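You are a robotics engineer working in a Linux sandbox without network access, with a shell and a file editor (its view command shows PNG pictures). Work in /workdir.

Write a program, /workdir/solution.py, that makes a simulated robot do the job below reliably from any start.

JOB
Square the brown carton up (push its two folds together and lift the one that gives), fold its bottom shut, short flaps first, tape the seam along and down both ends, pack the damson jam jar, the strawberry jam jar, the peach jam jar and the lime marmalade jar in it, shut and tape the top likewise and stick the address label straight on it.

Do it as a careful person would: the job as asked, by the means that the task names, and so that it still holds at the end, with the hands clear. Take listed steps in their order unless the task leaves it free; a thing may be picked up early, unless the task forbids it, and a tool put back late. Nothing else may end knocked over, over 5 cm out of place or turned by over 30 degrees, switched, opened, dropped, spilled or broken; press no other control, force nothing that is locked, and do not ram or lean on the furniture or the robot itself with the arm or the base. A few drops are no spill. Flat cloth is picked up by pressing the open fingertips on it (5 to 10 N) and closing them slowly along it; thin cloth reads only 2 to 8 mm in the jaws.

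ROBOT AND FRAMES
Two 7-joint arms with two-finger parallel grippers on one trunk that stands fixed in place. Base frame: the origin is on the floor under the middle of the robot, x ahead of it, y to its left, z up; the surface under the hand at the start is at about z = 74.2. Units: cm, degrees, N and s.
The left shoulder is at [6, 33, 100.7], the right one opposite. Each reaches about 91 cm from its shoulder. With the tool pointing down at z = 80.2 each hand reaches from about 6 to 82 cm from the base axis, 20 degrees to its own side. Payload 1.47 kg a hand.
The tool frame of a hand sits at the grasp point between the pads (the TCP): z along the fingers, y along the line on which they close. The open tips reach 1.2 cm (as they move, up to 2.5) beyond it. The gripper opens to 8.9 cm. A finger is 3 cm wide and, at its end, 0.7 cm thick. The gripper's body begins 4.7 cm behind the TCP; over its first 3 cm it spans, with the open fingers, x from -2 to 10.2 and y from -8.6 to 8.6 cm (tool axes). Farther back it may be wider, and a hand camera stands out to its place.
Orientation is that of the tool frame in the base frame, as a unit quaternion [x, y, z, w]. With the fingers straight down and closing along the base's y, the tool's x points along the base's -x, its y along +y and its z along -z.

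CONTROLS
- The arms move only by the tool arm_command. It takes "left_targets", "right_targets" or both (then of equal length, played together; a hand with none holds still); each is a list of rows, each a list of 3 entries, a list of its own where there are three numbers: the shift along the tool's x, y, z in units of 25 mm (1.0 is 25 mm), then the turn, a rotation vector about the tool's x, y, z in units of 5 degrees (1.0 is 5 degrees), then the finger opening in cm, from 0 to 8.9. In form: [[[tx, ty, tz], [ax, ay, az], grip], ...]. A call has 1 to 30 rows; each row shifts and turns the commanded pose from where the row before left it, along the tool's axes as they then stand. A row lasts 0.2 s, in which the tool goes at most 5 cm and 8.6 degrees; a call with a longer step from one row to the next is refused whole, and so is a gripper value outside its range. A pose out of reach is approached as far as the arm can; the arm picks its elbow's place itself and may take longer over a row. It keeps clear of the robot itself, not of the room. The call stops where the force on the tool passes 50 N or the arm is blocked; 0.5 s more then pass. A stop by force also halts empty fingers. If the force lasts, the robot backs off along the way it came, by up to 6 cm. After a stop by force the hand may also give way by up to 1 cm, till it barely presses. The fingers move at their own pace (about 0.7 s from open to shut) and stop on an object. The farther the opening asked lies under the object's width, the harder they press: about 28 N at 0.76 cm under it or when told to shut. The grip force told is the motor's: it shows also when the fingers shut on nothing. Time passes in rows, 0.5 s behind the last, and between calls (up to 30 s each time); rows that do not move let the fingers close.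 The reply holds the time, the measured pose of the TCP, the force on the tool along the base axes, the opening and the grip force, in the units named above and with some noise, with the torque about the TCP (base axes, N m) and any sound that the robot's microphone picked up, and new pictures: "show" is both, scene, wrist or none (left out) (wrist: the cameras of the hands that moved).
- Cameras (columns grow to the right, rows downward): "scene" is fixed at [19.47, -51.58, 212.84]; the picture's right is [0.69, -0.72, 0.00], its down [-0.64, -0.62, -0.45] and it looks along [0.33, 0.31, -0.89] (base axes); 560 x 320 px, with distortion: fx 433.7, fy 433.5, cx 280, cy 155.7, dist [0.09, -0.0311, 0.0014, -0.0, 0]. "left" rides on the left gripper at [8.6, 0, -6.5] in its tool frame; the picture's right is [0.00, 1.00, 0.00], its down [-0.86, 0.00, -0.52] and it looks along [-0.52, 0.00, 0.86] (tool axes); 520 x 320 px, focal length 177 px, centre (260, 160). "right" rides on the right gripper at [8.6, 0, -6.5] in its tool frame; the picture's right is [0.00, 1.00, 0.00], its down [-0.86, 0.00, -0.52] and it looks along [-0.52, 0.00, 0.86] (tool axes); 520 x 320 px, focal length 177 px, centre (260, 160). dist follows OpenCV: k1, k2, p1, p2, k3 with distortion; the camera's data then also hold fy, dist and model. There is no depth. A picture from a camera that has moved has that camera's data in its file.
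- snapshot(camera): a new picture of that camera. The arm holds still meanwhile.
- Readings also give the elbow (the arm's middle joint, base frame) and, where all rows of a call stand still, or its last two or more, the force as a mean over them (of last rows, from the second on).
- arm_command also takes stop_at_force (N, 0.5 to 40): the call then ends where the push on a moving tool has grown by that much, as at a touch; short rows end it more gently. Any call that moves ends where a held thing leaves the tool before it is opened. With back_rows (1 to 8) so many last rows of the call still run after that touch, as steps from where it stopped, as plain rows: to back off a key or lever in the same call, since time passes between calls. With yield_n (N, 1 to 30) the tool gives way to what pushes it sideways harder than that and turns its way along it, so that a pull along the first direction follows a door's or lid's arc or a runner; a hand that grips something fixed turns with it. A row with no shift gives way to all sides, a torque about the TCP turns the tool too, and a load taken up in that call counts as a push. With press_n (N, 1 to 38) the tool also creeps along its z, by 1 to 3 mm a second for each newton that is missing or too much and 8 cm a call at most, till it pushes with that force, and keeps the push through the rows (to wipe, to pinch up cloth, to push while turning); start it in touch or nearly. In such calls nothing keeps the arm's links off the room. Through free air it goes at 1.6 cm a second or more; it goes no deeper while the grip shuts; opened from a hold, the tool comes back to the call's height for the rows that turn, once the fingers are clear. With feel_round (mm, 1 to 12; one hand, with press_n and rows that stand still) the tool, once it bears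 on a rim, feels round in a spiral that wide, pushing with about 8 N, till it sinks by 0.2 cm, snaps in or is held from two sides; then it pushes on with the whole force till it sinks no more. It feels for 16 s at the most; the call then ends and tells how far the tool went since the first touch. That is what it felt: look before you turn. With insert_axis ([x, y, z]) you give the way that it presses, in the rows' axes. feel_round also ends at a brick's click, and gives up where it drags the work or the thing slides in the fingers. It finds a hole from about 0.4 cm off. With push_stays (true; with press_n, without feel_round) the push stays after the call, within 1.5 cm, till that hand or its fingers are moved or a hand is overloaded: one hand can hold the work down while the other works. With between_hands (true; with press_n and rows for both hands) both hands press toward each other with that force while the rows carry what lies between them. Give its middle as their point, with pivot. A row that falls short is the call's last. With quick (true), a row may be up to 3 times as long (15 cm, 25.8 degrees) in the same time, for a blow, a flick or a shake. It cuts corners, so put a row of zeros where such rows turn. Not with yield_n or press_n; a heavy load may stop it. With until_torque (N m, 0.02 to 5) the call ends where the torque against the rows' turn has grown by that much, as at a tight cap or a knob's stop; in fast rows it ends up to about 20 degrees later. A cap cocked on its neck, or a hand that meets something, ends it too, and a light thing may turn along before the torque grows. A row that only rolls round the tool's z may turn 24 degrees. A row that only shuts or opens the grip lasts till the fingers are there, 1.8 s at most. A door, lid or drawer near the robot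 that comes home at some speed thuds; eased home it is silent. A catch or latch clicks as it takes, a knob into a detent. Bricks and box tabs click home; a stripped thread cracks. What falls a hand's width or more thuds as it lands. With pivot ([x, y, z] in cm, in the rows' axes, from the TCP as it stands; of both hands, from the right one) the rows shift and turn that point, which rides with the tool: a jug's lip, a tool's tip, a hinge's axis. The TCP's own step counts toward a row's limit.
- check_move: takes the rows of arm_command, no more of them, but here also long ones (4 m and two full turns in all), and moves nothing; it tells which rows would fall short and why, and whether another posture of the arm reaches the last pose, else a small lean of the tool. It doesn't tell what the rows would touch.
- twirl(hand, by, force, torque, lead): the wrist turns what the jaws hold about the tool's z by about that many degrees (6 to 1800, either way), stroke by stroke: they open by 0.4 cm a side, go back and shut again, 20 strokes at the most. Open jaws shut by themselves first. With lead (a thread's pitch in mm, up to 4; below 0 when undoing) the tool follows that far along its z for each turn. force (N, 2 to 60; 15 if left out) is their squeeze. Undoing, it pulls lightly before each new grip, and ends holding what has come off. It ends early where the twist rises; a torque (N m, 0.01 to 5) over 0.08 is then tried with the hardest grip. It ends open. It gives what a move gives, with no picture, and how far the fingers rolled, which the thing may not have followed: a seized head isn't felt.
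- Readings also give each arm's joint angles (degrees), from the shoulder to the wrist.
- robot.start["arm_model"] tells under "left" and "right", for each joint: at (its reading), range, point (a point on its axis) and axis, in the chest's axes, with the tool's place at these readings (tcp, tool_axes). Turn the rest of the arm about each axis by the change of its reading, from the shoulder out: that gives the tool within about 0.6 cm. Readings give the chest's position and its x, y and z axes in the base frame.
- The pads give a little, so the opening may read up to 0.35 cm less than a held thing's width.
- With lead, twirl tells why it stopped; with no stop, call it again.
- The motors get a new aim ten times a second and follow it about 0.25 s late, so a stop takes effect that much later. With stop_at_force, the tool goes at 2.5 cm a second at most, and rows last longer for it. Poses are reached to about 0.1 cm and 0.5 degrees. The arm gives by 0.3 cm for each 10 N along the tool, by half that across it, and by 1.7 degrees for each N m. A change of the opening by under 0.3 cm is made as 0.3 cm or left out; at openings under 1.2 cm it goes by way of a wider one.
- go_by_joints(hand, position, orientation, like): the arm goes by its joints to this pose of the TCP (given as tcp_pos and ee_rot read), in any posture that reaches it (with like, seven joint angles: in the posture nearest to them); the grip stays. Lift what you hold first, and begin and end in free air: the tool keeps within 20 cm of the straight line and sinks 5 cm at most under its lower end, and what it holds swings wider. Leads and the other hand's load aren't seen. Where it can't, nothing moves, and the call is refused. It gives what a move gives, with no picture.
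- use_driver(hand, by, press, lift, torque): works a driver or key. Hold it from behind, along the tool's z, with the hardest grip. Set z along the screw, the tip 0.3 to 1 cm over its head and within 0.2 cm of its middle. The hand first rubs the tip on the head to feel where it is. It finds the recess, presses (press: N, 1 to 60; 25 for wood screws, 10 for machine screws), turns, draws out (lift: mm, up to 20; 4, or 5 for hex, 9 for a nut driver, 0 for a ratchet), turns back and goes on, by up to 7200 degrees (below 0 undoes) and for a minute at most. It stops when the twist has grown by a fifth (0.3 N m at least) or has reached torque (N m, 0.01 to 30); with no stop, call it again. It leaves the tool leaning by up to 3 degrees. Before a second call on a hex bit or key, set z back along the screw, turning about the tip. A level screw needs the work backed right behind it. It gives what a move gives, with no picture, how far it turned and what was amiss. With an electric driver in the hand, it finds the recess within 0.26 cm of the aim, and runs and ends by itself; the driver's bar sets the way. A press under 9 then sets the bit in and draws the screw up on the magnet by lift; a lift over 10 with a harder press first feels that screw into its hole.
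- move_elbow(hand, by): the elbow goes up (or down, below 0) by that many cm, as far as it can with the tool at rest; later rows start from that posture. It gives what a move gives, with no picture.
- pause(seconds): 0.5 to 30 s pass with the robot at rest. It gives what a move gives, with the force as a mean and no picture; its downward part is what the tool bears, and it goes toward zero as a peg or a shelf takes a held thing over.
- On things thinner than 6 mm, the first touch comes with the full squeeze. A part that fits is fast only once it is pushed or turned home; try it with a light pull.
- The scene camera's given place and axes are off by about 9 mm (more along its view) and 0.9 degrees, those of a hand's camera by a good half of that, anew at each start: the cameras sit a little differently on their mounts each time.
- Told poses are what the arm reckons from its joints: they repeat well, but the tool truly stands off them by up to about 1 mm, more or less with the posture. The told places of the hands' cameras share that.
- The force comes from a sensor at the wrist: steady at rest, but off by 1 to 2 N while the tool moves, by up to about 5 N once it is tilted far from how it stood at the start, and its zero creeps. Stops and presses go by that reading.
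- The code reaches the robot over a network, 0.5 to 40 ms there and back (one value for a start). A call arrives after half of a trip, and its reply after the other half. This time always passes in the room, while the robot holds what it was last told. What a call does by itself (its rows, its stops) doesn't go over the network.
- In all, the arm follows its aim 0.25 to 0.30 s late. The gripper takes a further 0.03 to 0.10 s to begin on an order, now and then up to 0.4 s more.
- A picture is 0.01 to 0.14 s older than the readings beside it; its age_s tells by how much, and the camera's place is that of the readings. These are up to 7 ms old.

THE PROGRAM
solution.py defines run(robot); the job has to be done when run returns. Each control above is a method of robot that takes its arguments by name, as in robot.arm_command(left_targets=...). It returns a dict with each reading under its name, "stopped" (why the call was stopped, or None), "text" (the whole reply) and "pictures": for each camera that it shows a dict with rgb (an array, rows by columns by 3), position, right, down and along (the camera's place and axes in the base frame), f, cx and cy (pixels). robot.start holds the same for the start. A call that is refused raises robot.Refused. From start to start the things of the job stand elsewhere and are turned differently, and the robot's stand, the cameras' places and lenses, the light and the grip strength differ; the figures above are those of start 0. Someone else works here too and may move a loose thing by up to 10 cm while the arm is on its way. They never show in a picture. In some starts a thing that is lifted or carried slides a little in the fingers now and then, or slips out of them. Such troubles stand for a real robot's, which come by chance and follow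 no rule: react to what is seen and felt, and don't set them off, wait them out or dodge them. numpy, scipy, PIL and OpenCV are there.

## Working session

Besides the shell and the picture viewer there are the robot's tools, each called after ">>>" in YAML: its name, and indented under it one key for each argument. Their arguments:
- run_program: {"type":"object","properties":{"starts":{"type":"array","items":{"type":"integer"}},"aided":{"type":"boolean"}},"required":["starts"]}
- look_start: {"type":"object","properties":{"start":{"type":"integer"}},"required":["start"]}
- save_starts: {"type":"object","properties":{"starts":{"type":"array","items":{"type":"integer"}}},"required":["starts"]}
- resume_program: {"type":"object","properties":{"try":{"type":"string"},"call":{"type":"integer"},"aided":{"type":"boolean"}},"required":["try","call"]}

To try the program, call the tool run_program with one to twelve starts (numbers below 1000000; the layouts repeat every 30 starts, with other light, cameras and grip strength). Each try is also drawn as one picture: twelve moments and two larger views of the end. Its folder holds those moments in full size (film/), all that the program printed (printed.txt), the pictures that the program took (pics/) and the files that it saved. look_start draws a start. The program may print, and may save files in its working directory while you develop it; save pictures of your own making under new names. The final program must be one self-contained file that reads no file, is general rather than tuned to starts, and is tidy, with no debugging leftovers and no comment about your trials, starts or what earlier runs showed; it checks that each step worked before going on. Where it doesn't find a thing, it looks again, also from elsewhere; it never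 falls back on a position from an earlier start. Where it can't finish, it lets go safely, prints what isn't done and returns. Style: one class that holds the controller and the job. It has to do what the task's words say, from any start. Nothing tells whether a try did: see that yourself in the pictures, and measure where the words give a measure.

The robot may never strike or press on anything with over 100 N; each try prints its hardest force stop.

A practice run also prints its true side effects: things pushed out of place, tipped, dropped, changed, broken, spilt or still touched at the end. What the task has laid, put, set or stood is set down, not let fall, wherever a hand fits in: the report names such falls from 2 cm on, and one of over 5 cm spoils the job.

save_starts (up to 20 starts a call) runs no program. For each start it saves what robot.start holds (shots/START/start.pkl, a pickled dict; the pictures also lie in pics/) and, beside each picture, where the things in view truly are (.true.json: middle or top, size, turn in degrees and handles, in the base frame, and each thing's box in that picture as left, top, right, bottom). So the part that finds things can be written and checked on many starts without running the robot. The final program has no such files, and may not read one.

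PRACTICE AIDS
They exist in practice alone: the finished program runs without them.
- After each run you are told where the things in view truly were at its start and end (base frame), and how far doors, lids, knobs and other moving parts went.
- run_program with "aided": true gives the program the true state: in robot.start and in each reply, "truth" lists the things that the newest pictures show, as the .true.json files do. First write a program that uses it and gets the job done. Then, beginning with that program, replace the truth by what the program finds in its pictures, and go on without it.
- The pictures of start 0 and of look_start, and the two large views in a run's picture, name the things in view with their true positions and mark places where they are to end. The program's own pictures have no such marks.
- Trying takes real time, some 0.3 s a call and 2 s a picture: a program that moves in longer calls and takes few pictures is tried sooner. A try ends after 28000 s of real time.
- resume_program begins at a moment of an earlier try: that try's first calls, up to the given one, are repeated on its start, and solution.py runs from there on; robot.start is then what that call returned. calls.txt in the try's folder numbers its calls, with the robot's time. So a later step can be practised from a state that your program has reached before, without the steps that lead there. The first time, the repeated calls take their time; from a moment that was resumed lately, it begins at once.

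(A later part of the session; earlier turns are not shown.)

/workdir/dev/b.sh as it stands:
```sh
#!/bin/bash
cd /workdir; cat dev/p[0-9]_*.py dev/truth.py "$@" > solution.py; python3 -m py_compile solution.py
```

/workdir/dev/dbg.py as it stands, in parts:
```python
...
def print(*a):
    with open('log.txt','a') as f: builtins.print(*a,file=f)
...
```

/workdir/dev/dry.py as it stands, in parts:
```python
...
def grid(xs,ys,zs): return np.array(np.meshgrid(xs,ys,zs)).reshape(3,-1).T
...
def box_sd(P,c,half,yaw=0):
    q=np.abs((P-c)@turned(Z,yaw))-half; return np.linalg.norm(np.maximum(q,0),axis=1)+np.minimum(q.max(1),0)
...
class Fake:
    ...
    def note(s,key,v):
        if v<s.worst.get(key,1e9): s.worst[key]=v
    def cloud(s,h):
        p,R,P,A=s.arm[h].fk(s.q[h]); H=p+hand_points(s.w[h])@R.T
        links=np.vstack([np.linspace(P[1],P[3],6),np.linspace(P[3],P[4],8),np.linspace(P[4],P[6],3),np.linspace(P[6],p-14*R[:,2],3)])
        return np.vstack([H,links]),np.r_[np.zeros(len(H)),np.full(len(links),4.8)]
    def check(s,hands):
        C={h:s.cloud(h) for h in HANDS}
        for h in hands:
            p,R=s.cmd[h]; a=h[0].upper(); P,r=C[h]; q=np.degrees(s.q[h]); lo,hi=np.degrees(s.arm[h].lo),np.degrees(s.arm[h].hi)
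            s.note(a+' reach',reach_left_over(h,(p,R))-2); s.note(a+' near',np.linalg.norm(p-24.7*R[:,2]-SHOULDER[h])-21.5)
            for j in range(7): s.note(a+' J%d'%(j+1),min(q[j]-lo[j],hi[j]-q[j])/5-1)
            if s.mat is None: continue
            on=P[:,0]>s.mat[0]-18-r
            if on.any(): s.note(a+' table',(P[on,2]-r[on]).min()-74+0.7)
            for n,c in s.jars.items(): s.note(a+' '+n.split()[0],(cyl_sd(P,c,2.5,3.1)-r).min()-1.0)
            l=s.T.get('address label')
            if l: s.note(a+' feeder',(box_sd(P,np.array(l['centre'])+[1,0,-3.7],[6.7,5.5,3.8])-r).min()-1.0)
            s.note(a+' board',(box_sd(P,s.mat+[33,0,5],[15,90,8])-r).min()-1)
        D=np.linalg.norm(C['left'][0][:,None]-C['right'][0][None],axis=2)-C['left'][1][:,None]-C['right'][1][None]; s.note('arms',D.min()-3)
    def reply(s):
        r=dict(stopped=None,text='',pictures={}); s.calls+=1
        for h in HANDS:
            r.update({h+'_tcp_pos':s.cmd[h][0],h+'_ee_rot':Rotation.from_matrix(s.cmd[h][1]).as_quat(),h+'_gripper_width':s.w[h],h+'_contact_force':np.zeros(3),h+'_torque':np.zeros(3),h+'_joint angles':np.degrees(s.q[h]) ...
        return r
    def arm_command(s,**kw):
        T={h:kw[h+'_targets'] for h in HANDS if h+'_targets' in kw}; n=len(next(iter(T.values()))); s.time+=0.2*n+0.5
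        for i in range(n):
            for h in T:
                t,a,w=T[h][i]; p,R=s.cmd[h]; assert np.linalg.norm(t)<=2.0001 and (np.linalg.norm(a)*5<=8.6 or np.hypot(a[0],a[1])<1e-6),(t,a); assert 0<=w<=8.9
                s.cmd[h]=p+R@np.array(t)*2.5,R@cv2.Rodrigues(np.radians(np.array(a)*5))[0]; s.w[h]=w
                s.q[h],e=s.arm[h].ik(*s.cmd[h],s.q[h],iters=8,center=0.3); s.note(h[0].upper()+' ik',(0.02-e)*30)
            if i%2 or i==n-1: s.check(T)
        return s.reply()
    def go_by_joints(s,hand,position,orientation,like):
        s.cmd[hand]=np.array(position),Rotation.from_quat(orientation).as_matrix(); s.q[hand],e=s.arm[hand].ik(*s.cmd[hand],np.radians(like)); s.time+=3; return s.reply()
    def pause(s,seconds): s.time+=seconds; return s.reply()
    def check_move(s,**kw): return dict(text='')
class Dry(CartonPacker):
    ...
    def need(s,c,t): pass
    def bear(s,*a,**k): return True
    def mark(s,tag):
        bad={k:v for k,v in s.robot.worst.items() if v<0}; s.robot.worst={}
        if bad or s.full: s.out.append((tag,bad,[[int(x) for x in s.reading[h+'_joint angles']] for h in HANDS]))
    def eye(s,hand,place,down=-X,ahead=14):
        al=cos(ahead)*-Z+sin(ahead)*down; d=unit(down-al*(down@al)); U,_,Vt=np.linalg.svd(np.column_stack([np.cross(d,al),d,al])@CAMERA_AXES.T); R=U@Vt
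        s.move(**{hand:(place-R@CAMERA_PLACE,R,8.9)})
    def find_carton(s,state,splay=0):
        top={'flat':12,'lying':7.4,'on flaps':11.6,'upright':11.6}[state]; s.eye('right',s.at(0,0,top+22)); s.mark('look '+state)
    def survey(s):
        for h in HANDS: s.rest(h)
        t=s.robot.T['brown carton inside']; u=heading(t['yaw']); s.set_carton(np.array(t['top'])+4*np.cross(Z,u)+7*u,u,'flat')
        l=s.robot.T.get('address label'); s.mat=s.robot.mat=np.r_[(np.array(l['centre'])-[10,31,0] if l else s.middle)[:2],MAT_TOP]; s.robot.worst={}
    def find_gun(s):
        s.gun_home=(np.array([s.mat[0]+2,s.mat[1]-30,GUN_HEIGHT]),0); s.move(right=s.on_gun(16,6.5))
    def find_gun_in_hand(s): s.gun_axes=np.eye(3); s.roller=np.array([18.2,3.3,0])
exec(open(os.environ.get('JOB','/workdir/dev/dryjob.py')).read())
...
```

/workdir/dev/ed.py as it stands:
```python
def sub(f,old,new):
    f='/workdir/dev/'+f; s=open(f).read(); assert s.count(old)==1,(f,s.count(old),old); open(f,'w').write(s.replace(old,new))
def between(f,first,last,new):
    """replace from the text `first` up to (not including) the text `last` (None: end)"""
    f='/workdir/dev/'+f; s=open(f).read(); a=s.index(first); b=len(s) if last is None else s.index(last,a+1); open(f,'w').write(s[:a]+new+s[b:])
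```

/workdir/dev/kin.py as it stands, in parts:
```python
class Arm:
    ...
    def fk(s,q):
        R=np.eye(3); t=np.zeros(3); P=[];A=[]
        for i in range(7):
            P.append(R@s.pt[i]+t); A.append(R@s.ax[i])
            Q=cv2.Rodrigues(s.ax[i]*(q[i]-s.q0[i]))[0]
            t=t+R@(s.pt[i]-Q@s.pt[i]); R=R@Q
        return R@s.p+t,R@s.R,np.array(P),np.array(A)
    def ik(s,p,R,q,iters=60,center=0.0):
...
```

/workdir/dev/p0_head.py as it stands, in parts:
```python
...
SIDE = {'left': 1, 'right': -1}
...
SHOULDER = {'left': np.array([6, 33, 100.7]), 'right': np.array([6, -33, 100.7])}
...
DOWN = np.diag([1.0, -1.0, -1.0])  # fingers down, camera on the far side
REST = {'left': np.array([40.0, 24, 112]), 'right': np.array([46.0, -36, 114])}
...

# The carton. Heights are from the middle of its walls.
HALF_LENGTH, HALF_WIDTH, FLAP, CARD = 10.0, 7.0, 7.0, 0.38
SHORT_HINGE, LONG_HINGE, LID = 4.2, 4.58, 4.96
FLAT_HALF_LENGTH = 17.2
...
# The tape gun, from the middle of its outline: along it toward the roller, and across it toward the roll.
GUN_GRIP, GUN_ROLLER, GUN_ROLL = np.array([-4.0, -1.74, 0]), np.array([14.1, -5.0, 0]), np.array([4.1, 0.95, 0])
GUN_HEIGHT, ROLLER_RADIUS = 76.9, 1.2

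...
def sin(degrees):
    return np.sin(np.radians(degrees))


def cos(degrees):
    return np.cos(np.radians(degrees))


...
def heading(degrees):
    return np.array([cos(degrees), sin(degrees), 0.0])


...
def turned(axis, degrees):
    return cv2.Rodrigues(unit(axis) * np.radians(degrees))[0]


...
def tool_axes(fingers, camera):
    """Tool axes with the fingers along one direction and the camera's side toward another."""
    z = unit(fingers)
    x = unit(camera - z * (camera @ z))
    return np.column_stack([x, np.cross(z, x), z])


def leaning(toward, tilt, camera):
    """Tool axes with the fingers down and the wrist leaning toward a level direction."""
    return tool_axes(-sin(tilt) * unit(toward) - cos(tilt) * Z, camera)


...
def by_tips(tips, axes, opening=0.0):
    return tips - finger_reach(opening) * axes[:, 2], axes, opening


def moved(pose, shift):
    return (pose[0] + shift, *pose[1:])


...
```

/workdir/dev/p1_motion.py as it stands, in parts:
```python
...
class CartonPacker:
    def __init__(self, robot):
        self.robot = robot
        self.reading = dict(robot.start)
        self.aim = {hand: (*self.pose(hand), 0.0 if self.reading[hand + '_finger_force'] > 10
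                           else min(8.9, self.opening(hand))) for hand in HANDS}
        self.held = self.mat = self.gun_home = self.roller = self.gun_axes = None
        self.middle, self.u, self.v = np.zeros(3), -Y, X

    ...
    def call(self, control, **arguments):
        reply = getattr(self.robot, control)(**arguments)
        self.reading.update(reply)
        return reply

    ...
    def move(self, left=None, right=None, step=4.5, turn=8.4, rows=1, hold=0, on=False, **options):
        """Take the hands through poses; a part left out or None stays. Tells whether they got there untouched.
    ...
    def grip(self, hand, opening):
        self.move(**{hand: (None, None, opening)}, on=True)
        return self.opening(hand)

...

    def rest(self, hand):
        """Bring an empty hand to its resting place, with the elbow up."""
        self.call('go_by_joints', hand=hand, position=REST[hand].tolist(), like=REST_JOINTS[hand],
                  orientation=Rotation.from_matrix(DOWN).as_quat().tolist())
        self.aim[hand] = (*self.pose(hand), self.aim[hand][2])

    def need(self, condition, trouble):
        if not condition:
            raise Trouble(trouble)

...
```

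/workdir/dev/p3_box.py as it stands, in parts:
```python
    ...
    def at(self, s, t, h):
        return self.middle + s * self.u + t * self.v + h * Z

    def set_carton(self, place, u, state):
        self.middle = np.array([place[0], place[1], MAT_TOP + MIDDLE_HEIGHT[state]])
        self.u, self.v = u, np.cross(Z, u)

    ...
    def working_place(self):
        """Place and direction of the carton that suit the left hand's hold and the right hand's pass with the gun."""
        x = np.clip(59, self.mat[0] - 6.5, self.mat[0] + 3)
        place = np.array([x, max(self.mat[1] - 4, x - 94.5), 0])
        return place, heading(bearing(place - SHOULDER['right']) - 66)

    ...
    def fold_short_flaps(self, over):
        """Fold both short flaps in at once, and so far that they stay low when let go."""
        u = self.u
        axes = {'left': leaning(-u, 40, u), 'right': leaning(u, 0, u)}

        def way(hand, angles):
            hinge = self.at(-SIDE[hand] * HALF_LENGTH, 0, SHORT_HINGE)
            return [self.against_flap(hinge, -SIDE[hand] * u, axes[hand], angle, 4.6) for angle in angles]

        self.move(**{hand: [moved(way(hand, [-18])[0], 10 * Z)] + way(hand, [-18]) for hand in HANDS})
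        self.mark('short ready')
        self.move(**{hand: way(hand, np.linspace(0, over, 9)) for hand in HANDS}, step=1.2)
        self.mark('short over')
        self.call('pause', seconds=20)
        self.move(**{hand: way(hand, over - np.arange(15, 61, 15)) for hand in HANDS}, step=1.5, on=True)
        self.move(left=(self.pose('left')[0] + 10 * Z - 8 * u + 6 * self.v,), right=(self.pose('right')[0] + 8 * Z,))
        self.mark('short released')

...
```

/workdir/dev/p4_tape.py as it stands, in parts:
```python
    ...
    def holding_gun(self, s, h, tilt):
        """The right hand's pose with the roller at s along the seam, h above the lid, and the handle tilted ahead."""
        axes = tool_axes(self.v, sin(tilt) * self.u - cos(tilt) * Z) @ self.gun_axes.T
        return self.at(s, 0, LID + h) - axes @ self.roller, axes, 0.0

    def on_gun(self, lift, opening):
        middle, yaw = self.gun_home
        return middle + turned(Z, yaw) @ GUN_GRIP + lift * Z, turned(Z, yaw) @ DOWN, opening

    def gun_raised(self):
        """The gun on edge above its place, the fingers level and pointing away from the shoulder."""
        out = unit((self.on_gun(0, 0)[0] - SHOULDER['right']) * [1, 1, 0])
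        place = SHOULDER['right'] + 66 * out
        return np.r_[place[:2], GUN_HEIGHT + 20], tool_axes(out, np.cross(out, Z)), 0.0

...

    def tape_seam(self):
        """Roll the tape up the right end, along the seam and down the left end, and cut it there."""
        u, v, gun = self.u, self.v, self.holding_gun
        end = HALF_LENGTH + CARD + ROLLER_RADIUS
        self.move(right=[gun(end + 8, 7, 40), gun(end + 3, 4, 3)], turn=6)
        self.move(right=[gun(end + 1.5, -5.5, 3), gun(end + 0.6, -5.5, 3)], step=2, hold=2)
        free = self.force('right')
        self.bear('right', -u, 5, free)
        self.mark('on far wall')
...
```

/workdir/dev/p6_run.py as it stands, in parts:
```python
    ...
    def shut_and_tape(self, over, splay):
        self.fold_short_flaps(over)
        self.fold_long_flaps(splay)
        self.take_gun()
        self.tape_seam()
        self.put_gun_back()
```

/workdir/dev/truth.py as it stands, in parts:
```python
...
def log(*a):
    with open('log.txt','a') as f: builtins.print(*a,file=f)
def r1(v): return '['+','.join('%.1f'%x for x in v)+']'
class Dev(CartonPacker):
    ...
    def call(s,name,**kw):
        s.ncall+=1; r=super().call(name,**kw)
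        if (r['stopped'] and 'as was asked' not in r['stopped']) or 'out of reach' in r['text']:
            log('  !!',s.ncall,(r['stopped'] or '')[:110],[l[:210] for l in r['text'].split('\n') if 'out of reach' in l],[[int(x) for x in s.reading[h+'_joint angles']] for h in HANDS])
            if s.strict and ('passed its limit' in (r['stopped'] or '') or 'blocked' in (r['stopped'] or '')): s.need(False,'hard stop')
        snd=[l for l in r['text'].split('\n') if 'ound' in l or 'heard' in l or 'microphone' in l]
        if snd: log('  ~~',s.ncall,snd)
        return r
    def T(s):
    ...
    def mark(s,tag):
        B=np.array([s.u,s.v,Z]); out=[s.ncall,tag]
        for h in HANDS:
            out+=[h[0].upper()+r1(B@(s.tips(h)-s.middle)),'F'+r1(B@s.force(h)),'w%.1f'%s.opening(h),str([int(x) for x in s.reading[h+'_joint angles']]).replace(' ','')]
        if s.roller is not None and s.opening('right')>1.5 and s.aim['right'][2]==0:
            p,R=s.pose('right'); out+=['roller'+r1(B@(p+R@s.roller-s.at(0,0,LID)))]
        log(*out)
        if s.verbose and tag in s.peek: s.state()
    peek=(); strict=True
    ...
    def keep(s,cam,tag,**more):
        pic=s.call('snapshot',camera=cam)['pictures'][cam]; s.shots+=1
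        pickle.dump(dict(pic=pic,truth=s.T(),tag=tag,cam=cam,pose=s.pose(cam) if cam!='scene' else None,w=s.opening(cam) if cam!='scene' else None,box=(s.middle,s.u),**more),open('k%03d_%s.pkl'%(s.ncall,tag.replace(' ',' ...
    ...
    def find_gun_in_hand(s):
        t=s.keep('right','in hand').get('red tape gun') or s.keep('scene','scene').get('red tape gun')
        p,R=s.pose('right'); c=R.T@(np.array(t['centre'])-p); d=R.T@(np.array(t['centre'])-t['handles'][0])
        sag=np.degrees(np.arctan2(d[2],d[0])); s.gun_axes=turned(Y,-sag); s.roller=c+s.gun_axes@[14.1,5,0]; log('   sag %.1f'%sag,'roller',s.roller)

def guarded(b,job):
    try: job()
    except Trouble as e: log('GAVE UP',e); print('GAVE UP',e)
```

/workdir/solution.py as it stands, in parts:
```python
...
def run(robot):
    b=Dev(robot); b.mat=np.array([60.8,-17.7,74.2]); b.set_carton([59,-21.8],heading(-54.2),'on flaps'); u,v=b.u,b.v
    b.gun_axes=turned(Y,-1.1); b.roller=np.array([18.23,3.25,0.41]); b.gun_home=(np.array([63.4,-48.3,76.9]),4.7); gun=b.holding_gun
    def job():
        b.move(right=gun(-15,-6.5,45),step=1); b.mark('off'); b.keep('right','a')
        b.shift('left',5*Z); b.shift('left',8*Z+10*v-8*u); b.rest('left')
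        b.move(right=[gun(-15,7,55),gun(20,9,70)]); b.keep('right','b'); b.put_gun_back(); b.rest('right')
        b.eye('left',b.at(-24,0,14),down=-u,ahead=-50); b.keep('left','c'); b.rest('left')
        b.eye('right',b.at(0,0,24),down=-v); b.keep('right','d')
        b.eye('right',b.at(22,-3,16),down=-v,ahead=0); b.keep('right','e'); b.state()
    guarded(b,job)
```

View /workdir/v/a.png

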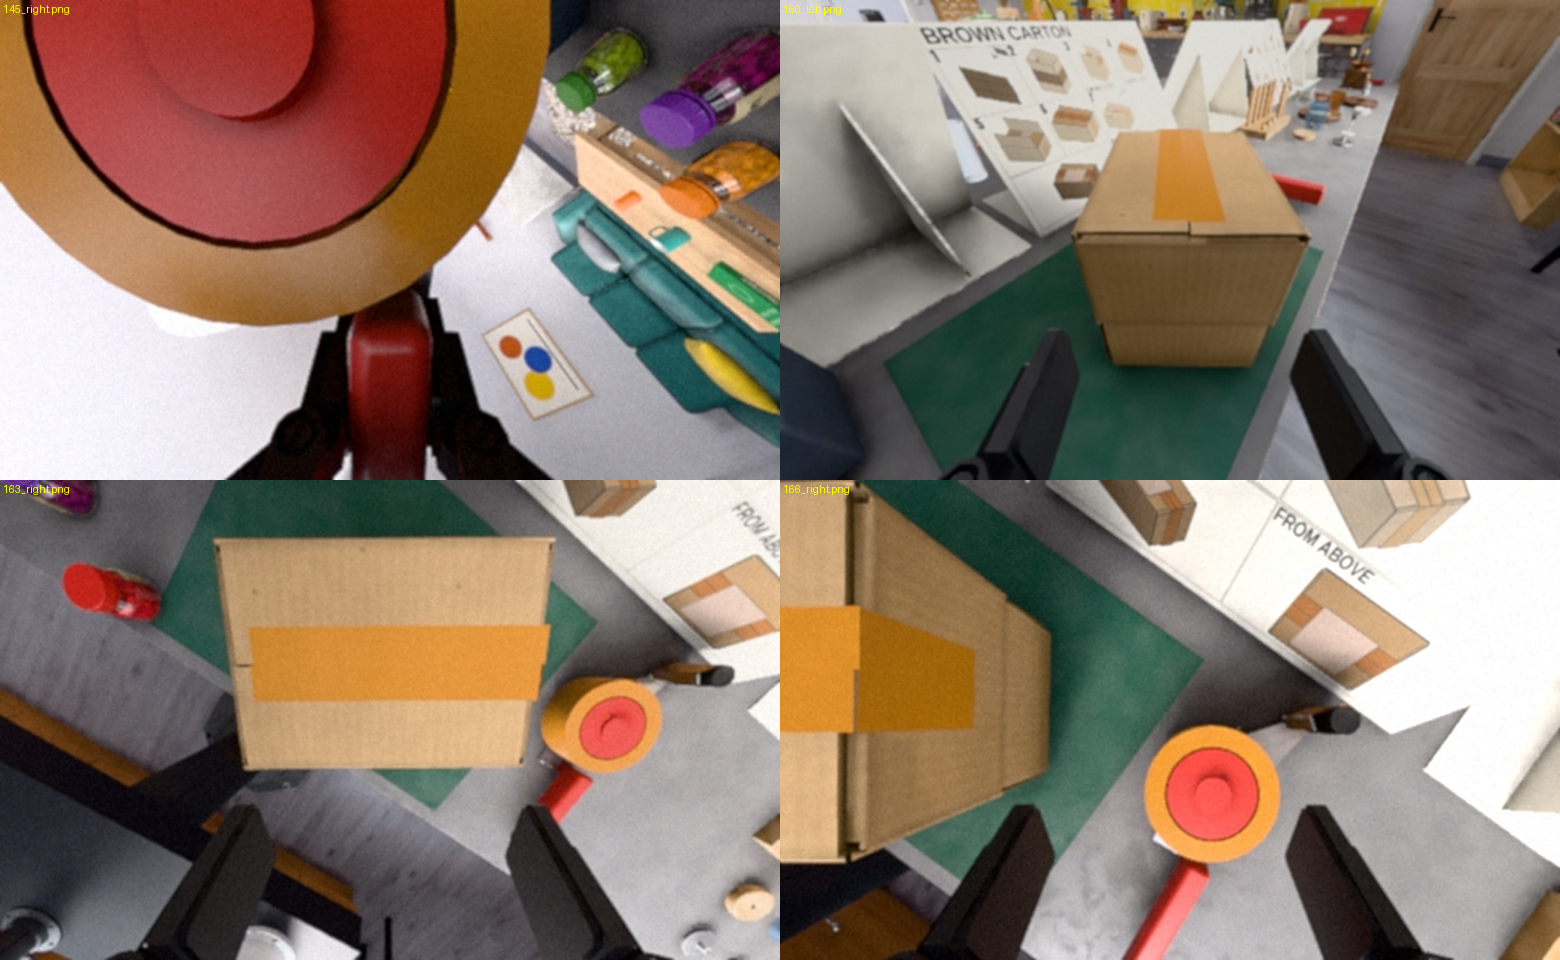

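```bash
cd /workdir; python3 - <<'E'
exec(open('dev/ed.py').read())
sub('p0_head.py','GUN_HEIGHT, ROLLER_RADIUS = 76.9, 1.2','GUN_HEIGHT, GUN_LEAN, ROLLER_RADIUS = 76.9, 15, 1.2')
sub('p0_head.py','np.array([-4.0, -1.74, 0])','np.array([-4.2, -1.74, 0.3])')
sub('p4_tape.py','turned(Z, yaw) @ DOWN, opening','turned(Z, yaw) @ DOWN @ turned(Y, GUN_LEAN), opening')
between('p4_tape.py','    def tape_seam(',None,'''    def roll(self, track, free, slack):
        """Roll the gun through (s, h, tilt, side, force), where `side` is the angle of the card's face from u.

        `slack` is how far the card has been felt to lie from where it was thought, and is kept up to date.
        """
        for s, h, tilt, side, force in track:
            face = cos(side) * self.u + sin(side) * Z
            pose = self.holding_gun(s, h, tilt)
            across = np.cross(self.v, pose[1] @ self.roller)
            give = ARM_GIVE * face + WRIST_GIVE * across * (across @ face)
            for _ in range(6):
                self.move(right=moved(pose, slack - force * give), step=0.5, turn=3, hold=1, on=True)
                missing = force - (self.force('right') - free) @ face
                slack -= face * np.clip(0.8 * missing * (give @ face + 0.02), -0.5, 0.5)
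                self.mark('roll %.1f %.1f %d %d' % (s, h, tilt, side) + ' f=%.1f' % (force - missing) + str(np.round([slack @ self.u, slack[2]], 2)))
                if missing < 0.4 * force:
                    break
            self.need(missing < 0.4 * force, 'the roller does not bear on the carton')

    def tape_seam(self):
        """Roll the tape up the right end, along the seam and down the left end, and cut it there."""
        u, v, gun = self.u, self.v, self.holding_gun
        corner, sunk, radius = HALF_LENGTH - 0.2, 0.5, ROLLER_RADIUS + 0.55
        wall, top = corner + radius, radius - sunk

        def round_edge(end, sides, tilts, forces):
            return [(end * corner + radius * cos(side), radius * sin(side) - sunk, tilt, side, force)
                    for side, tilt, force in zip(sides, tilts, forces)]

        self.move(right=[gun(wall + 8, 7, 40), gun(wall + 3, 4, 3)], turn=6)
        self.move(right=[gun(wall + 2, -5.5, 3), gun(wall + 1.2, -5.5, 3)], step=2, hold=2)
        free, slack = self.force('right'), 0.8 * u
        self.roll([(wall, h, 3, 0, 5) for h in (-5.5, -5.5, -4, -2.2, -sunk)], free, slack)
        self.roll(round_edge(1, (22, 45, 68, 90), (6, 10, 14, 18), (5, 6, 7, 8)), free, slack)
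        self.roll([(s, top, 18, 90, 9) for s in (8.5, 6.5, 4.5, 2.5)], free, slack)
        self.mark('half way')
        axes = tool_axes(0.76 * u - 0.38 * v - 0.53 * Z, v)
        anchor = by_tips(self.at(-6, 6.1, LID + 0.9), axes)
        self.move(left=[(self.pose('left')[0] + 2.5 * Z - 1.5 * u,), moved(anchor, 3 * Z), moved(anchor, 0.4 * Z)], step=3, hold=2)
        self.bear('left', -Z, 18, self.force('left'))
        self.mark('anchored')
        self.roll([(s, top, np.interp(s, [-8, 2], [50, 18]), 90, 8) for s in (0.5, -1.5, -3.5, -5.5, -7.5, -9)], free, slack)
        self.roll(round_edge(-1, (90, 108, 126, 144, 162, 180), (52, 54, 56, 58, 60, 62), (8, 7, 7, 6, 6, 5)), free, slack)
        self.roll([(-wall, h, 62, 180, 5) for h in (-1.5, -3, -4.5, -6, -6.7)], free, slack)
        self.mark('down near wall')
        self.roll([(-wall, -6.7, tilt, 180, 5) for tilt in (56, 50, 46, 43, 40, 37)], free, slack)
        self.move(right=[gun(-wall - 3, -6.7, 42)], step=1, hold=2)
        self.mark('cut')
        self.move(left=[moved(anchor, 4 * Z), moved(anchor, 10 * Z - 9 * u + 8 * v)])
        self.rest('left')
        self.move(right=[gun(-wall - 3, 7, 55), gun(wall + 8, 9, 70)])

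''')
sub('p0_head.py',"DOWN = ","ARM_GIVE, WRIST_GIVE = 0.03, 3e-4  # cm for each N, and radians for each N cm\nDOWN = ")
sub('dry.py',"s.gun_axes=np.eye(3); s.roller=np.array([18.2,3.3,0])","s.gun_axes=turned(Y,-GUN_LEAN); s.roller=s.gun_axes@[18.3,3.3,0.3]; s.robot.gun=s.gun_axes")
sub('dry.py',"        return np.vstack([H,links]),","""        if h=='right' and s.gun is not None and s.w[h]==0:
            G=np.vstack([[[8.3+5.35*cos(a),-2.7+5.35*sin(a),z] for a in range(0,360,30) for z in (-2.6,0,3.2)],grid([18.3],[2.1,4.5],[-2.6,3.2]),grid([-11,-6],[-1,1],[-1.2,1.8])]); H=np.vstack([H,p+G@(R@s.gun).T])
        return np.vstack([H,links]),""")
sub('dry.py',"s.w[h]=w\n","s.w[h]=w\n                if h=='right' and w>0: s.gun=None\n")
sub('dry.py',"    def bear(s,*a,**k): return True\n","""    def bear(s,*a,**k): return True
    def roll(s,track,free,slack): s.move(right=[s.holding_gun(*t[:3]) for t in track],step=2)
""")
sub('dry.py',"s.note('arms',D.min()-3)","s.note('arms',D.min()-1.5)")
sub('p3_box.py','''        x = np.clip(59, self.mat[0] - 6.5, self.mat[0] + 3)
        place = np.array([x, max(self.mat[1] - 4, x - 94.5), 0])
''','''        x = np.clip(60, self.mat[0] - 6.5, self.mat[0] + 4)
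        place = np.array([x, np.clip(-21, self.mat[1] - 4, self.mat[1] + 7), 0])
''')
E
cat > dev/dryjob.py <<'E'
def job(b):
    b.survey()
    for state,over,splay in (('on flaps',118,0),('upright',108,30)):
        if state=='upright': b.robot.jars={}
        b.rest('left'); b.rest('right'); b.set_carton(*b.working_place(),state); b.find_carton(state); b.robot.worst={}
        b.shut_and_tape(over,splay); b.mark('end '+state)
E
export OMP_NUM_THREADS=1; python3 dev/dry.py | cut -c1-150; FULL=1 python3 dev/dry.py 0 | grep -E "anchored|near wall|cut|half" | cut -c1-170
```

```text
down near wall | arms | n=30 22:-2.4 13:-2.2 8:-1.7 11:-1.7 23:-1.7
cut | arms | n=21 22:-0.7 13:-0.6 8:-0.3 11:-0.3 23:-0.2
gun level | R ik | n=7 14:-4.5 1:-4.4 3:-4.3 29:-4.3 8:-4.3
gun level | R J5 | n=7 1:-1.0 3:-1.0 5:-1.0 8:-1.0 9:-1.0
half way | R ik | n=7 5:-1.2 29:-1.2 8:-1.1 9:-1.1 1:-0.9
half way | R J5 | n=7 5:-0.6 29:-0.6 9:-0.6 8:-0.5 3:-0.4
gun down | R ik | n=7 8:-5.2 5:-5.2 9:-5.2 29:-5.1 1:-5.1
gun down | R J5 | n=7 1:-1.0 3:-1.0 5:-1.0 8:-1.0 9:-1.0
half way | R board | n=5 29:-2.0 14:-1.9 1:-1.9 5:-1.9 3:-0.6
down near wall | R ik | n=7 5:-2.5 3:-2.5 1:-2.5 14:-2.5 8:-2.3
down near wall | R J2 | n=7 29:-0.3 9:-0.3 8:-0.3 3:-0.3 1:-0.3
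down near wall | R J5 | n=7 1:-1.0 3:-1.0 5:-1.0 8:-1.0 9:-1.0
cut | R J5 | n=7 1:-0.4 5:-0.4 3:-0.4 14:-0.4 8:-0.4
short ready | R ik | n=4 13:-15.4 19:-5.3 22:-1.5 20:-0.4
short ready | R reach | n=5 19:-7.9 22:-3.6 20:-2.9 13:-2.5 28:-1.7
short ready | R J4 | n=1 13:-1.0
short over | R ik | n=2 13:-41.9 19:-1.6
short over | R J4 | n=1 13:-1.0
short over | R table | n=1 13:-5.9
short released | R ik | n=2 13:-40.2 19:-0.8
short released | R J4 | n=1 13:-1.0
short released | R table | n=1 13:-3.3
shorts held | R ik | n=2 13:-47.3 19:-0.3
shorts held | R J4 | n=1 13:-1.0
shorts held | R table | n=1 13:-3.1
near ready | R ik | n=1 13:-70.0
near ready | R J2 | n=1 13:-0.9
near ready | R J4 | n=1 13:-1.0
near ready | R J7 | n=1 13:-0.9
near ready | R table | n=1 13:-5.7
near flap | R ik | n=1 13:-69.8
near flap | R J2 | n=1 13:-1.0
near flap | R J4 | n=1 13:-1.0
near flap | R J7 | n=1 13:-1.0
near flap | R table | n=1 13:-6.7
near held | R ik | n=1 13:-68.0
near held | R J2 | n=1 13:-1.0
near held | R J4 | n=1 13:-1.0
near held | R J7 | n=1 13:-1.0
near held | R table | n=1 13:-8.5
shut | R ik | n=1 13:-68.7
shut | R J2 | n=1 13:-1.0
shut | R J4 | n=1 13:-1.0
shut | R J7 | n=1 13:-1.0
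shut | R table | n=1 13:-5.5
gun down | R board | n=1 14:-0.0
short over | R reach | n=1 19:-3.6
short released | R reach | n=1 19:-3.3
shorts held | R reach | n=1 19:-2.2
   half way {} [[82,33,-41,102,96,19,-84],[-80,56,115,140,48,-30,69]]
   anchored {} [[49,32,-25,96,91,50,-7],[-80,56,115,140,48,-30,69]]
   down near wall {'arms': -1.7} [[49,32,-25,96,91,50,-7],[37,28,20,149,33,-84,106]]
   cut {'arms': -0.2} [[49,32,-25,96,91,50,-7],[22,12,31,155,29,-69,124]]
   half way {} [[81,42,-42,100,113,22,-97],[-76,64,103,146,29,-36,76]]
   anchored {} [[43,38,-18,96,96,48,-15],[-76,64,103,146,29,-36,76]]
   down near wall {'arms': -0.7} [[43,38,-18,96,96,48,-15],[58,41,-2,145,33,-87,122]]
   cut {} [[43,38,-18,96,96,48,-15],[33,27,18,152,24,-81,128]]
```

```bash
cd /workdir; python3 - <<'E'
exec(open('dev/ed.py').read())
between('p4_tape.py','    def gun_raised(','    def roll(','''    def bend_wrist(self, to):
        """Turn the right hand about its wrist joint alone, which takes it past the straight wrist without a flip."""
        *_, bend, twist = self.reading['right_joint angles']
        position, axes = self.pose('right')
        wrist = position + axes @ [-WRIST_OFFSET * cos(twist), WRIST_OFFSET * sin(twist), -WRIST_LENGTH]
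        turns = [turned(axes @ [-sin(twist), -cos(twist), 0], angle) for angle in np.linspace(0, to - bend, 8)[1:]]
        self.move(right=[(wrist + turn @ (position - wrist), turn @ axes) for turn in turns])

    def take_gun(self):
        self.rest('right')
        self.find_gun()
        self.move(right=self.on_gun(5, 6.5))
        self.move(right=self.on_gun(0, 6.5), step=1.5)
        self.grip('right', 0)
        self.mark('gun gripped')
        self.held = 'tape gun'
        self.move(right=self.on_gun(4, 0), step=2)
        self.bend_wrist(-25)
        self.gun_raised = self.pose('right')
        self.find_gun_in_hand()
        self.mark('gun level')

    def put_gun_back(self):
        self.move(right=self.gun_raised)
        self.call('move_elbow', hand='right', by=40)
        self.mark('elbow up')
        self.bend_wrist(15)
        self.move(right=[self.on_gun(7, 0), self.on_gun(2.5, 0)])
        self.held = None
        self.move(right=self.on_gun(0, 0), step=0.7, hold=2)
        self.mark('gun down')
        self.grip('right', 6.5)
        self.move(right=self.on_gun(12, 6.5))

''')
sub('p0_head.py',"ARM_GIVE,","WRIST_LENGTH, WRIST_OFFSET = 24.7, 7.6\nARM_GIVE,")
sub('p1_motion.py','self.gun_home = ','self.gun_home = self.gun_raised = ')
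sub('p3_box.py',"'right': leaning(u, 0, u)}","'right': leaning(-self.v, 8, u)}")
sub('p3_box.py',"moved(way(hand, [-18])[0], 10 * Z)","moved(way(hand, [-18])[0], 5.5 * Z)")
sub('p3_box.py',"right=(self.pose('right')[0] + 8 * Z,))\n        self.mark('short released')","right=(self.pose('right')[0] + 6 * Z,))\n        self.mark('short released')")
sub('dry.py',"s.note(a+' board',(box_sd(P,s.mat+[33,0,5],[15,90,8])-r).min()-1)","s.note(a+' board',(((P-s.mat-[18,0,0])@[-0.73,0,0.68])-r).min()-1); s.note(a+' stand',(box_sd(P,s.mat+[33,45,8],[15,25,10])-r).min()-1)")
sub('dry.py',"s.note('arms',D.min()-1.5)","s.note('arms',D.min()-1.5)\n        if os.environ.get('PAIR') and D.min()<1.5: i,j=np.unravel_index(D.argmin(),D.shape); print(i,len(D),j,D.shape[1],C['left'][0][i],C['right'][0][j],D.min())")
sub('dry.py',"    def pause(","""    def move_elbow(s,hand,by):
        A=s.arm[hand]
        for k in range(60):
            p,R,P,X_=A.fk(s.q[hand]); n=np.linalg.svd(np.vstack([np.cross(X_,p-P).T/30,X_.T]))[2][-1]; dz=A.fk(s.q[hand]+0.02*n)[2][3,2]-P[3,2]
            if abs(dz)<0.01: break
            s.q[hand]=A.ik(*s.cmd[hand],s.q[hand]+0.05*n*np.sign(dz))[0]
        return s.reply()
    def pause(""")
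E
export OMP_NUM_THREADS=1; python3 dev/dry.py | cut -c1-150; PAIR=1 FULL=1 python3 dev/dry.py 22 | grep -E "anchored|near wall|cut|half|gun|elbow|^[0-9]" | cut -c1-170 | awk '!/^[0-9]/ || NR%3==0'
```

```text
down near wall | arms | n=30 22:-2.4 13:-2.2 8:-1.7 11:-1.7 23:-1.7
cut | arms | n=21 22:-0.7 13:-0.6 8:-0.3 11:-0.3 23:-0.2
short ready | R ik | n=1 19:-0.2
short ready | R reach | n=1 19:-2.8
short over | R reach | n=1 19:-0.3
61 70 91 118 [ 46.5  11.1 111.6] [ 45.1   8.7 107.8] -0.06589246961077677
62 70 91 118 [ 50.9   9.5 110. ] [ 47.7   5.1 108.7] 0.834111055556666
   gun gripped {} [[74,38,-39,94,92,24,-82],[-15,43,-5,92,16,30,-32]]
   gun level {} [[74,38,-39,94,92,24,-82],[-15,38,-5,92,17,-25,-32]]
   half way {} [[74,38,-39,94,92,24,-82],[-70,59,109,129,53,-32,58]]
   anchored {} [[42,40,-22,83,87,54,-2],[-70,59,109,129,53,-32,58]]
   down near wall {'arms': -2.4} [[42,40,-22,83,87,54,-2],[28,31,24,142,28,-81,102]]
   cut {'arms': -0.7} [[42,40,-22,83,87,54,-2],[7,19,42,147,25,-67,117]]
   elbow up {} [[6,-23,6,114,2,88,12],[-10,39,-14,93,7,-24,-19]]
   gun down {} [[6,-23,6,114,2,88,12],[-17,43,-2,92,13,30,-30]]
   gun gripped {} [[16,43,31,102,22,-10,-47],[-15,43,-5,92,16,30,-32]]
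   gun level {} [[16,43,31,102,22,-10,-47],[-15,38,-5,92,17,-25,-32]]
   half way {} [[16,43,31,102,22,-10,-47],[-69,65,99,136,32,-35,70]]
   anchored {} [[0,51,39,86,50,25,0],[-69,65,99,136,32,-35,70]]
   down near wall {} [[0,51,39,86,50,25,0],[43,42,7,138,26,-86,113]]
   cut {} [[0,51,39,86,50,25,0],[18,32,29,144,20,-78,120]]
   elbow up {} [[6,-23,6,114,2,88,12],[-9,39,-15,93,7,-24,-18]]
   gun down {} [[6,-23,6,114,2,88,12],[-17,43,-2,92,13,30,-30]]
```

```bash
cd /workdir; python3 - <<'E'
exec(open('dev/ed.py').read())
between('p1_motion.py','    def rest(','    def need(','''    def go(self, hand, pose, like):
        """Take a hand through free air to a pose, in the arm's posture that is nearest to some joint angles."""
        self.call('go_by_joints', hand=hand, position=pose[0].tolist(), like=like,
                  orientation=Rotation.from_matrix(pose[1]).as_quat().tolist())
        self.aim[hand] = (*self.pose(hand), self.aim[hand][2])

    def rest(self, hand):
        self.go(hand, (REST[hand], DOWN), ELBOW_UP)

''')
between('p0_head.py','REST_JOINTS','\n\n# The carton.','ELBOW_UP, LEFT_ELBOW_OUT = [0, -10, 0, 110, 0, 80, 0], [-40, 50, 75, 110, 30, 30, -20]')
sub('p3_box.py',"        self.move(**{hand: [moved(way(hand, [-18])[0], 5.5","        self.go('left', moved(way('left', [-18])[0], 10 * Z - 8 * u), LEFT_ELBOW_OUT)\n        self.mark('elbow out')\n        self.move(**{hand: [moved(way(hand, [-18])[0], 5.5")
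sub('dry.py',"""s.q[hand],e=s.arm[hand].ik(*s.cmd[hand],np.radians(like)); s.time+=3; return s.reply()""","""A=s.arm[hand]; q,e=A.ik(*s.cmd[hand],np.radians(like))
        for k in range(15):
            p,R,P,X_=A.fk(q); n=np.linalg.svd(np.vstack([np.cross(X_,p-P).T/30,X_.T]))[2][-1]; q,e=A.ik(*s.cmd[hand],q+0.5*n*(n@(np.radians(like)-q)))
        q0=s.q[hand]
        for f in np.linspace(0,1,9)[1:]: s.q[hand]=q0+(q-q0)*f; s.check([hand])
        s.time+=3; return s.reply()""")
sub('dry.py',"            for j in range(7): s.note(a+' J%d'%(j+1),min(q[j]-lo[j],hi[j]-q[j])/5-1)","            for j in range(7): s.note(a+' J%d'%(j+1),min(q[j]-lo[j],hi[j]-q[j])/5-(5 if j in (0,2,4) else 2 if j==6 else 1))")
E
export OMP_NUM_THREADS=1; python3 dev/dry.py | cut -c1-150; FULL=1 python3 dev/dry.py 0 | cut -c1-100
```

```text
short ready | R ik | n=1 19:-0.5
short ready | R reach | n=1 19:-2.8
short over | R ik | n=1 19:-42.4
short over | R reach | n=1 19:-0.3
short over | R J4 | n=1 19:-1.0
short over | R table | n=1 19:-7.4
short released | R ik | n=1 19:-39.8
short released | R J4 | n=1 19:-1.0
short released | R table | n=1 19:-4.2
shorts held | R ik | n=1 19:-38.9
shorts held | R J4 | n=1 19:-1.0
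shorts held | R table | n=1 19:-1.8
near ready | R ik | n=1 19:-67.3
near ready | R J2 | n=1 19:-0.7
near ready | R J4 | n=1 19:-1.0
near ready | R J7 | n=1 19:-2.0
near ready | R table | n=1 19:-5.7
near flap | R ik | n=1 19:-68.1
near flap | R J2 | n=1 19:-1.0
near flap | R J4 | n=1 19:-1.0
near flap | R J7 | n=1 19:-2.0
near flap | R table | n=1 19:-7.9
near held | R ik | n=1 19:-66.9
near held | R J2 | n=1 19:-1.0
near held | R J4 | n=1 19:-1.0
near held | R J7 | n=1 19:-2.0
near held | R table | n=1 19:-9.4
shut | R ik | n=1 19:-67.4
shut | R J2 | n=1 19:-1.0
shut | R J4 | n=1 19:-1.0
shut | R J7 | n=1 19:-2.0
shut | R table | n=1 19:-6.9
down near wall | arms | n=1 19:-0.1
0 [ 61.  -18.   74.2] 108 calls 261 s
   look on flaps {} [[4,-23,7,114,3,88,11],[4,-10,10,110,-2,63,15]]
   elbow out {} [[-80,24,123,130,-24,24,3],[4,-10,10,110,-2,63,15]]
   short ready {} [[-18,19,60,122,-29,9,8],[-2,23,2,86,4,63,51]]
   short over {} [[6,33,37,105,-40,10,17],[2,17,3,104,3,50,57]]
   short released {} [[-40,19,80,115,-14,23,-9],[2,14,2,91,3,67,57]]
   shorts held {} [[-30,27,65,128,-17,-15,-15],[51,19,-44,106,15,60,144]]
   pinched {} [[-8,34,47,117,-11,-16,-19],[51,19,-44,106,15,60,144]]
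   far flap {} [[59,36,-8,117,30,-48,-68],[51,19,-44,106,15,60,144]]
   near ready {} [[59,36,-8,117,30,-48,-68],[106,51,-118,137,70,72,100]]
   near flap {} [[59,36,-8,117,30,-48,-68],[94,53,-102,126,78,69,104]]
   near held {} [[59,36,-8,117,30,-48,-68],[80,45,-92,120,74,64,99]]
   over {} [[20,25,26,109,3,-2,-17],[80,45,-92,120,74,64,99]]
   hold {} [[19,29,26,112,2,-8,-18],[80,45,-92,120,74,64,99]]
   shut {} [[19,29,26,112,2,-8,-18],[92,46,-122,123,62,82,98]]
   gun gripped {} [[19,29,26,112,2,-8,-18],[-11,26,-5,121,21,18,-36]]
   gun level {} [[19,29,26,112,2,-8,-18],[-10,21,-7,121,19,-25,-34]]
   half way {} [[19,29,26,112,2,-8,-18],[-82,54,114,141,45,-28,73]]
   anchored {} [[-13,45,57,101,36,16,13],[-82,54,114,141,45,-28,73]]
   down near wall {} [[-13,45,57,101,36,16,13],[37,28,20,149,33,-84,106]]
   cut {} [[-13,45,57,101,36,16,13],[22,12,31,155,29,-69,124]]
   elbow up {} [[4,-23,7,114,3,88,11],[1,22,-23,122,5,-24,-17]]
   gun down {} [[4,-23,7,114,3,88,11],[-10,26,-6,121,22,18,-37]]
   end on flaps {} [[4,-23,7,114,3,88,11],[-5,12,-13,119,13,34,-28]]
   look upright {} [[4,-23,7,114,3,88,11],[4,-10,10,120,-3,52,16]]
   elbow out {} [[-78,16,117,137,-15,11,-4],[4,-10,10,120,-3,52,16]]
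   short ready {} [[4,21,34,125,-24,-1,4],[-2,26,2,93,4,53,50]]
   short over {} [[21,36,20,107,-27,0,8],[3,22,3,108,4,41,56]]
   short released {} [[-29,18,66,121,-9,12,-14],[2,16,2,98,4,58,56]]
   shorts held {} [[-40,62,73,121,-7,-3,-29],[57,29,-51,110,28,53,135]]
   pinched {} [[-25,66,67,110,-6,-5,-30],[57,29,-51,110,28,53,135]]
   far flap {} [[51,47,0,113,28,-56,-69],[57,29,-51,110,28,53,135]]
   near ready {} [[51,47,0,113,28,-56,-69],[105,45,-106,146,79,57,91]]
   near flap {} [[51,47,0,113,28,-56,-69],[91,47,-90,129,82,57,99]]
   near held {} [[51,47,0,113,28,-56,-69],[73,40,-78,122,77,52,95]]
   over {} [[22,33,24,110,2,-10,-19],[73,40,-78,122,77,52,95]]
   hold {} [[21,37,24,112,1,-16,-19],[73,40,-78,122,77,52,95]]
   shut {} [[21,37,24,112,1,-16,-19],[97,40,-116,131,62,68,96]]
   gun gripped {} [[21,37,24,112,1,-16,-19],[-11,26,-5,121,21,18,-36]]
   gun level {} [[21,37,24,112,1,-16,-19],[-10,21,-7,121,19,-25,-34]]
   half way {} [[21,37,24,112,1,-16,-19],[-76,62,102,146,27,-36,79]]
   anchored {} [[-15,57,60,102,26,9,13],[-76,62,102,146,27,-36,79]]
   down near wall {} [[-15,57,60,102,26,9,13],[58,41,-2,145,33,-87,122]]
   cut {} [[-15,57,60,102,26,9,13],[33,27,18,152,24,-81,128]]
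   elbow up {} [[4,-23,7,114,3,88,11],[1,22,-23,122,5,-24,-18]]
   gun down {} [[4,-23,7,114,3,88,11],[-10,26,-6,121,22,18,-37]]
   end upright {} [[4,-23,7,114,3,88,11],[-5,12,-13,119,13,34,-28]]
   end {} [[4,-23,7,114,3,88,11],[-5,12,-13,119,13,34,-28]]
```

```bash
cd /workdir; python3 - <<'E'
exec(open('dev/ed.py').read())
sub('p3_box.py',"""        axes = {'left': leaning(-u, 40, u), 'right': leaning(-self.v, 8, u)}
""","""        back = np.interp(np.linalg.norm((self.middle - SHOULDER['right'])[:2]), [55, 61], [5, 16])
        axes = {'left': leaning(-u, 40, u), 'right': leaning(-self.v, back, u)}
""")
sub('p3_box.py',"hinge = self.at(-SIDE[hand] * HALF_LENGTH, 0, SHORT_HINGE)","hinge = self.at(-SIDE[hand] * HALF_LENGTH, 5 * sin(back) * (hand == 'right'), SHORT_HINGE)")
sub('truth.py',"        B=np.array([s.u,s.v,Z]); out=[s.ncall,tag]\n","""        B=np.array([s.u,s.v,Z]); out=[s.ncall,tag]
        if tag.startswith('roll'):
            p,R=s.pose('right'); a,A,_=s.aim['right']; o=s.at(0,0,LID)
            return log(*out,'at',r1((B@(p+R@s.roller-o))[::2]),'aim',r1((B@(a+A@s.roller-o))[::2]),'F'+r1(B@s.force('right')),'LF'+r1(B@s.force('left')),*s.sounds())
""")
sub('truth.py',"        if snd: log('  ~~',s.ncall,snd)\n","        s.heard=s.heard+[l.replace('heard: ','') for l in snd]\n")
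sub('truth.py',"    peek=()","""    heard=[]
    def sounds(s): h,s.heard=s.heard,[]; return h
    peek=()""")
sub('truth.py',"        log(*out)\n","        log(*out,*s.sounds())\n")
sub('truth.py',"b.gun_axes" if False else "sag=np.degrees(np.arctan2(d[2],d[0]))","sag=np.degrees(np.arctan2(d[2],d[0]))")
E
cat > dev/x2.py <<'E'
def run(robot):
    b=Dev(robot); b.mat=np.array([60.8,-17.7,74.2]); b.set_carton([59,-21.8],heading(-54.2),'on flaps'); u,v=b.u,b.v; b.peek=('shut','cut')
    def job():
        b.shut_and_tape(118,0); b.rest('right')
        b.eye('left',b.at(-24,0,14),down=-u,ahead=-50); b.keep('left','c'); b.rest('left')
        b.eye('right',b.at(0,0,24),down=-v); b.keep('right','d'); b.state()
    guarded(b,job)
E
export OMP_NUM_THREADS=1; python3 dev/dry.py 19 20 22 13| cut -c1-150; dev/b.sh dev/x2.py
```

```text
short ready | R reach | n=1 19:-0.6
down near wall | arms | n=1 19:-0.2
```

>>> resume_program:
  try: "040_start0"
  call: 52
  aided: true

```text
start 0: the program ran to its end; ended at 234 s after 65 calls; force stops 0; side effects: jp gun is still touched; jam carton back bottom is still touched; picture: runs/042_start0/film.png
truly, at the start (base frame, cm): brown carton middle [60.0, -11.0, 74.4], turned -90.0 degrees; damson jam jar middle [53.1, 16.0, 77.1], turned -117.0 degrees; brown carton inside top [56.0, -11.0, 81.5], turned -90.0 degrees; strawberry jam jar middle [47.0, 5.7, 77.2], turned 133.0 degrees; peach jam jar middle [49.5, 25.4, 77.1], turned 138.0 degrees; lime marmalade jar middle [63.3, 19.9, 77.1], turned 174.0 degrees; address label middle [71.0, 13.0, 81.5], turned -90.0 degrees; brown carton left bottom flap middle [52.3, -8.0, 75.0], turned to 0.0 degrees (shut 90.0, open 0.0); brown carton front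 bottom flap middle [51.9, -11.0, 74.4], turned to 0.0 degrees (shut 90.0, open 0.0); brown carton back bottom flap middle [51.9, -25.0, 75.3], turned to 0.0 degrees (shut 90.0, open 0.0); brown carton left wall middle [60.0, -8.0, 75.0], turned to 2.0 degrees (shut 90.0, open 0.0); brown carton back wall middle [60.0, -25.0, 75.3], turned to 178.0 degrees (shut 90.0, open 0.0); brown carton left top flap middle [67.7, -8.0, 75.0], turned to 0.0 degrees (shut 90.0, open 0.0); brown carton front top flap middle [68.1, -11.0, 74.4], turned to 0.0 degrees (shut 90.0, open 0.0); brown carton back top flap middle [68.1, -25.0, 75.3], turned to 0.0 degrees (shut 90.0, open 0.0)
truly, at the end (base frame, cm): brown carton middle [54.0, -26.1, 85.9], turned -53.0 degrees; damson jam jar middle [53.1, 16.0, 77.1], turned -117.0 degrees; brown carton inside top [59.7, -21.7, 89.8], turned -53.0 degrees; strawberry jam jar middle [47.0, 5.7, 77.2], turned 133.0 degrees; peach jam jar middle [49.5, 25.4, 77.1], turned 138.0 degrees; lime marmalade jar middle [63.3, 19.9, 77.1], turned 174.0 degrees; address label middle [71.0, 13.0, 81.5], turned -90.0 degrees; red tape gun middle [48.0, -6.7, 101.4], turned -55.0 degrees; brown carton left bottom flap middle [55.7, -16.7, 90.0], turned to 90.0 degrees (shut 90.0, open 0.0); brown carton back bottom flap middle [62.8, -19.8, 90.4], turned to 90.3 degrees (shut 90.0, open 0.0); brown carton left wall middle [53.6, -13.8, 85.8], turned to 88.4 degrees (shut 90.0, open 0.0); brown carton back wall middle [65.6, -17.7, 85.8], turned to 91.6 degrees (shut 90.0, open 0.0); brown carton front bottom flap middle [56.8, -23.9, 90.4], turned to 90.3 degrees (shut 90.0, open 0.0); brown carton left top flap middle [53.6, -13.8, 78.1], turned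 to 0.0 degrees (shut 90.0, open 0.0); brown carton right bottom flap middle [63.9, -27.1, 90.0], turned to 90.0 degrees (shut 90.0, open 0.0); brown carton back top flap middle [65.3, -17.9, 77.7], turned to 5.2 degrees (shut 90.0, open 0.0)
truly, parts that move: brown carton left bottom flap turns from 90 (shut) to 0 (open) degrees: 0 at the start, 0 to 109.5 on the way, 90 at the end; brown carton front bottom flap turns from 90 (shut) to 0 (open) degrees: 0 at the start, 0 to 90.4 on the way, 90.3 at the end; brown carton back bottom flap turns from 90 (shut) to 0 (open) degrees: 0 at the start, 0 to 90.3 on the way, 90.3 at the end; brown carton left wall turns from 90 (shut) to 0 (open) degrees: 2 at the start, 2 to 135 on the way, 88.4 at the end; brown carton back wall turns from 90 (shut) to 0 (open) degrees: 178 at the start, 45 to 178 on the way, 91.6 at the end; brown carton left top flap turns from 90 (shut) to 0 (open) degrees: 0 at the start, 0 to 0 on the way, 0 at the end; brown carton front top flap turns from 90 (shut) to 0 (open) degrees: 0 at the start, -0.5 to 0.8 on the way, -0.5 at the end; brown carton back top flap turns from 90 (shut) to 0 (open) degrees: 0 at the start, -0.1 to 5.3 on the way, 5.2 at the end
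GAVE UP the roller does not bear on the carton
```

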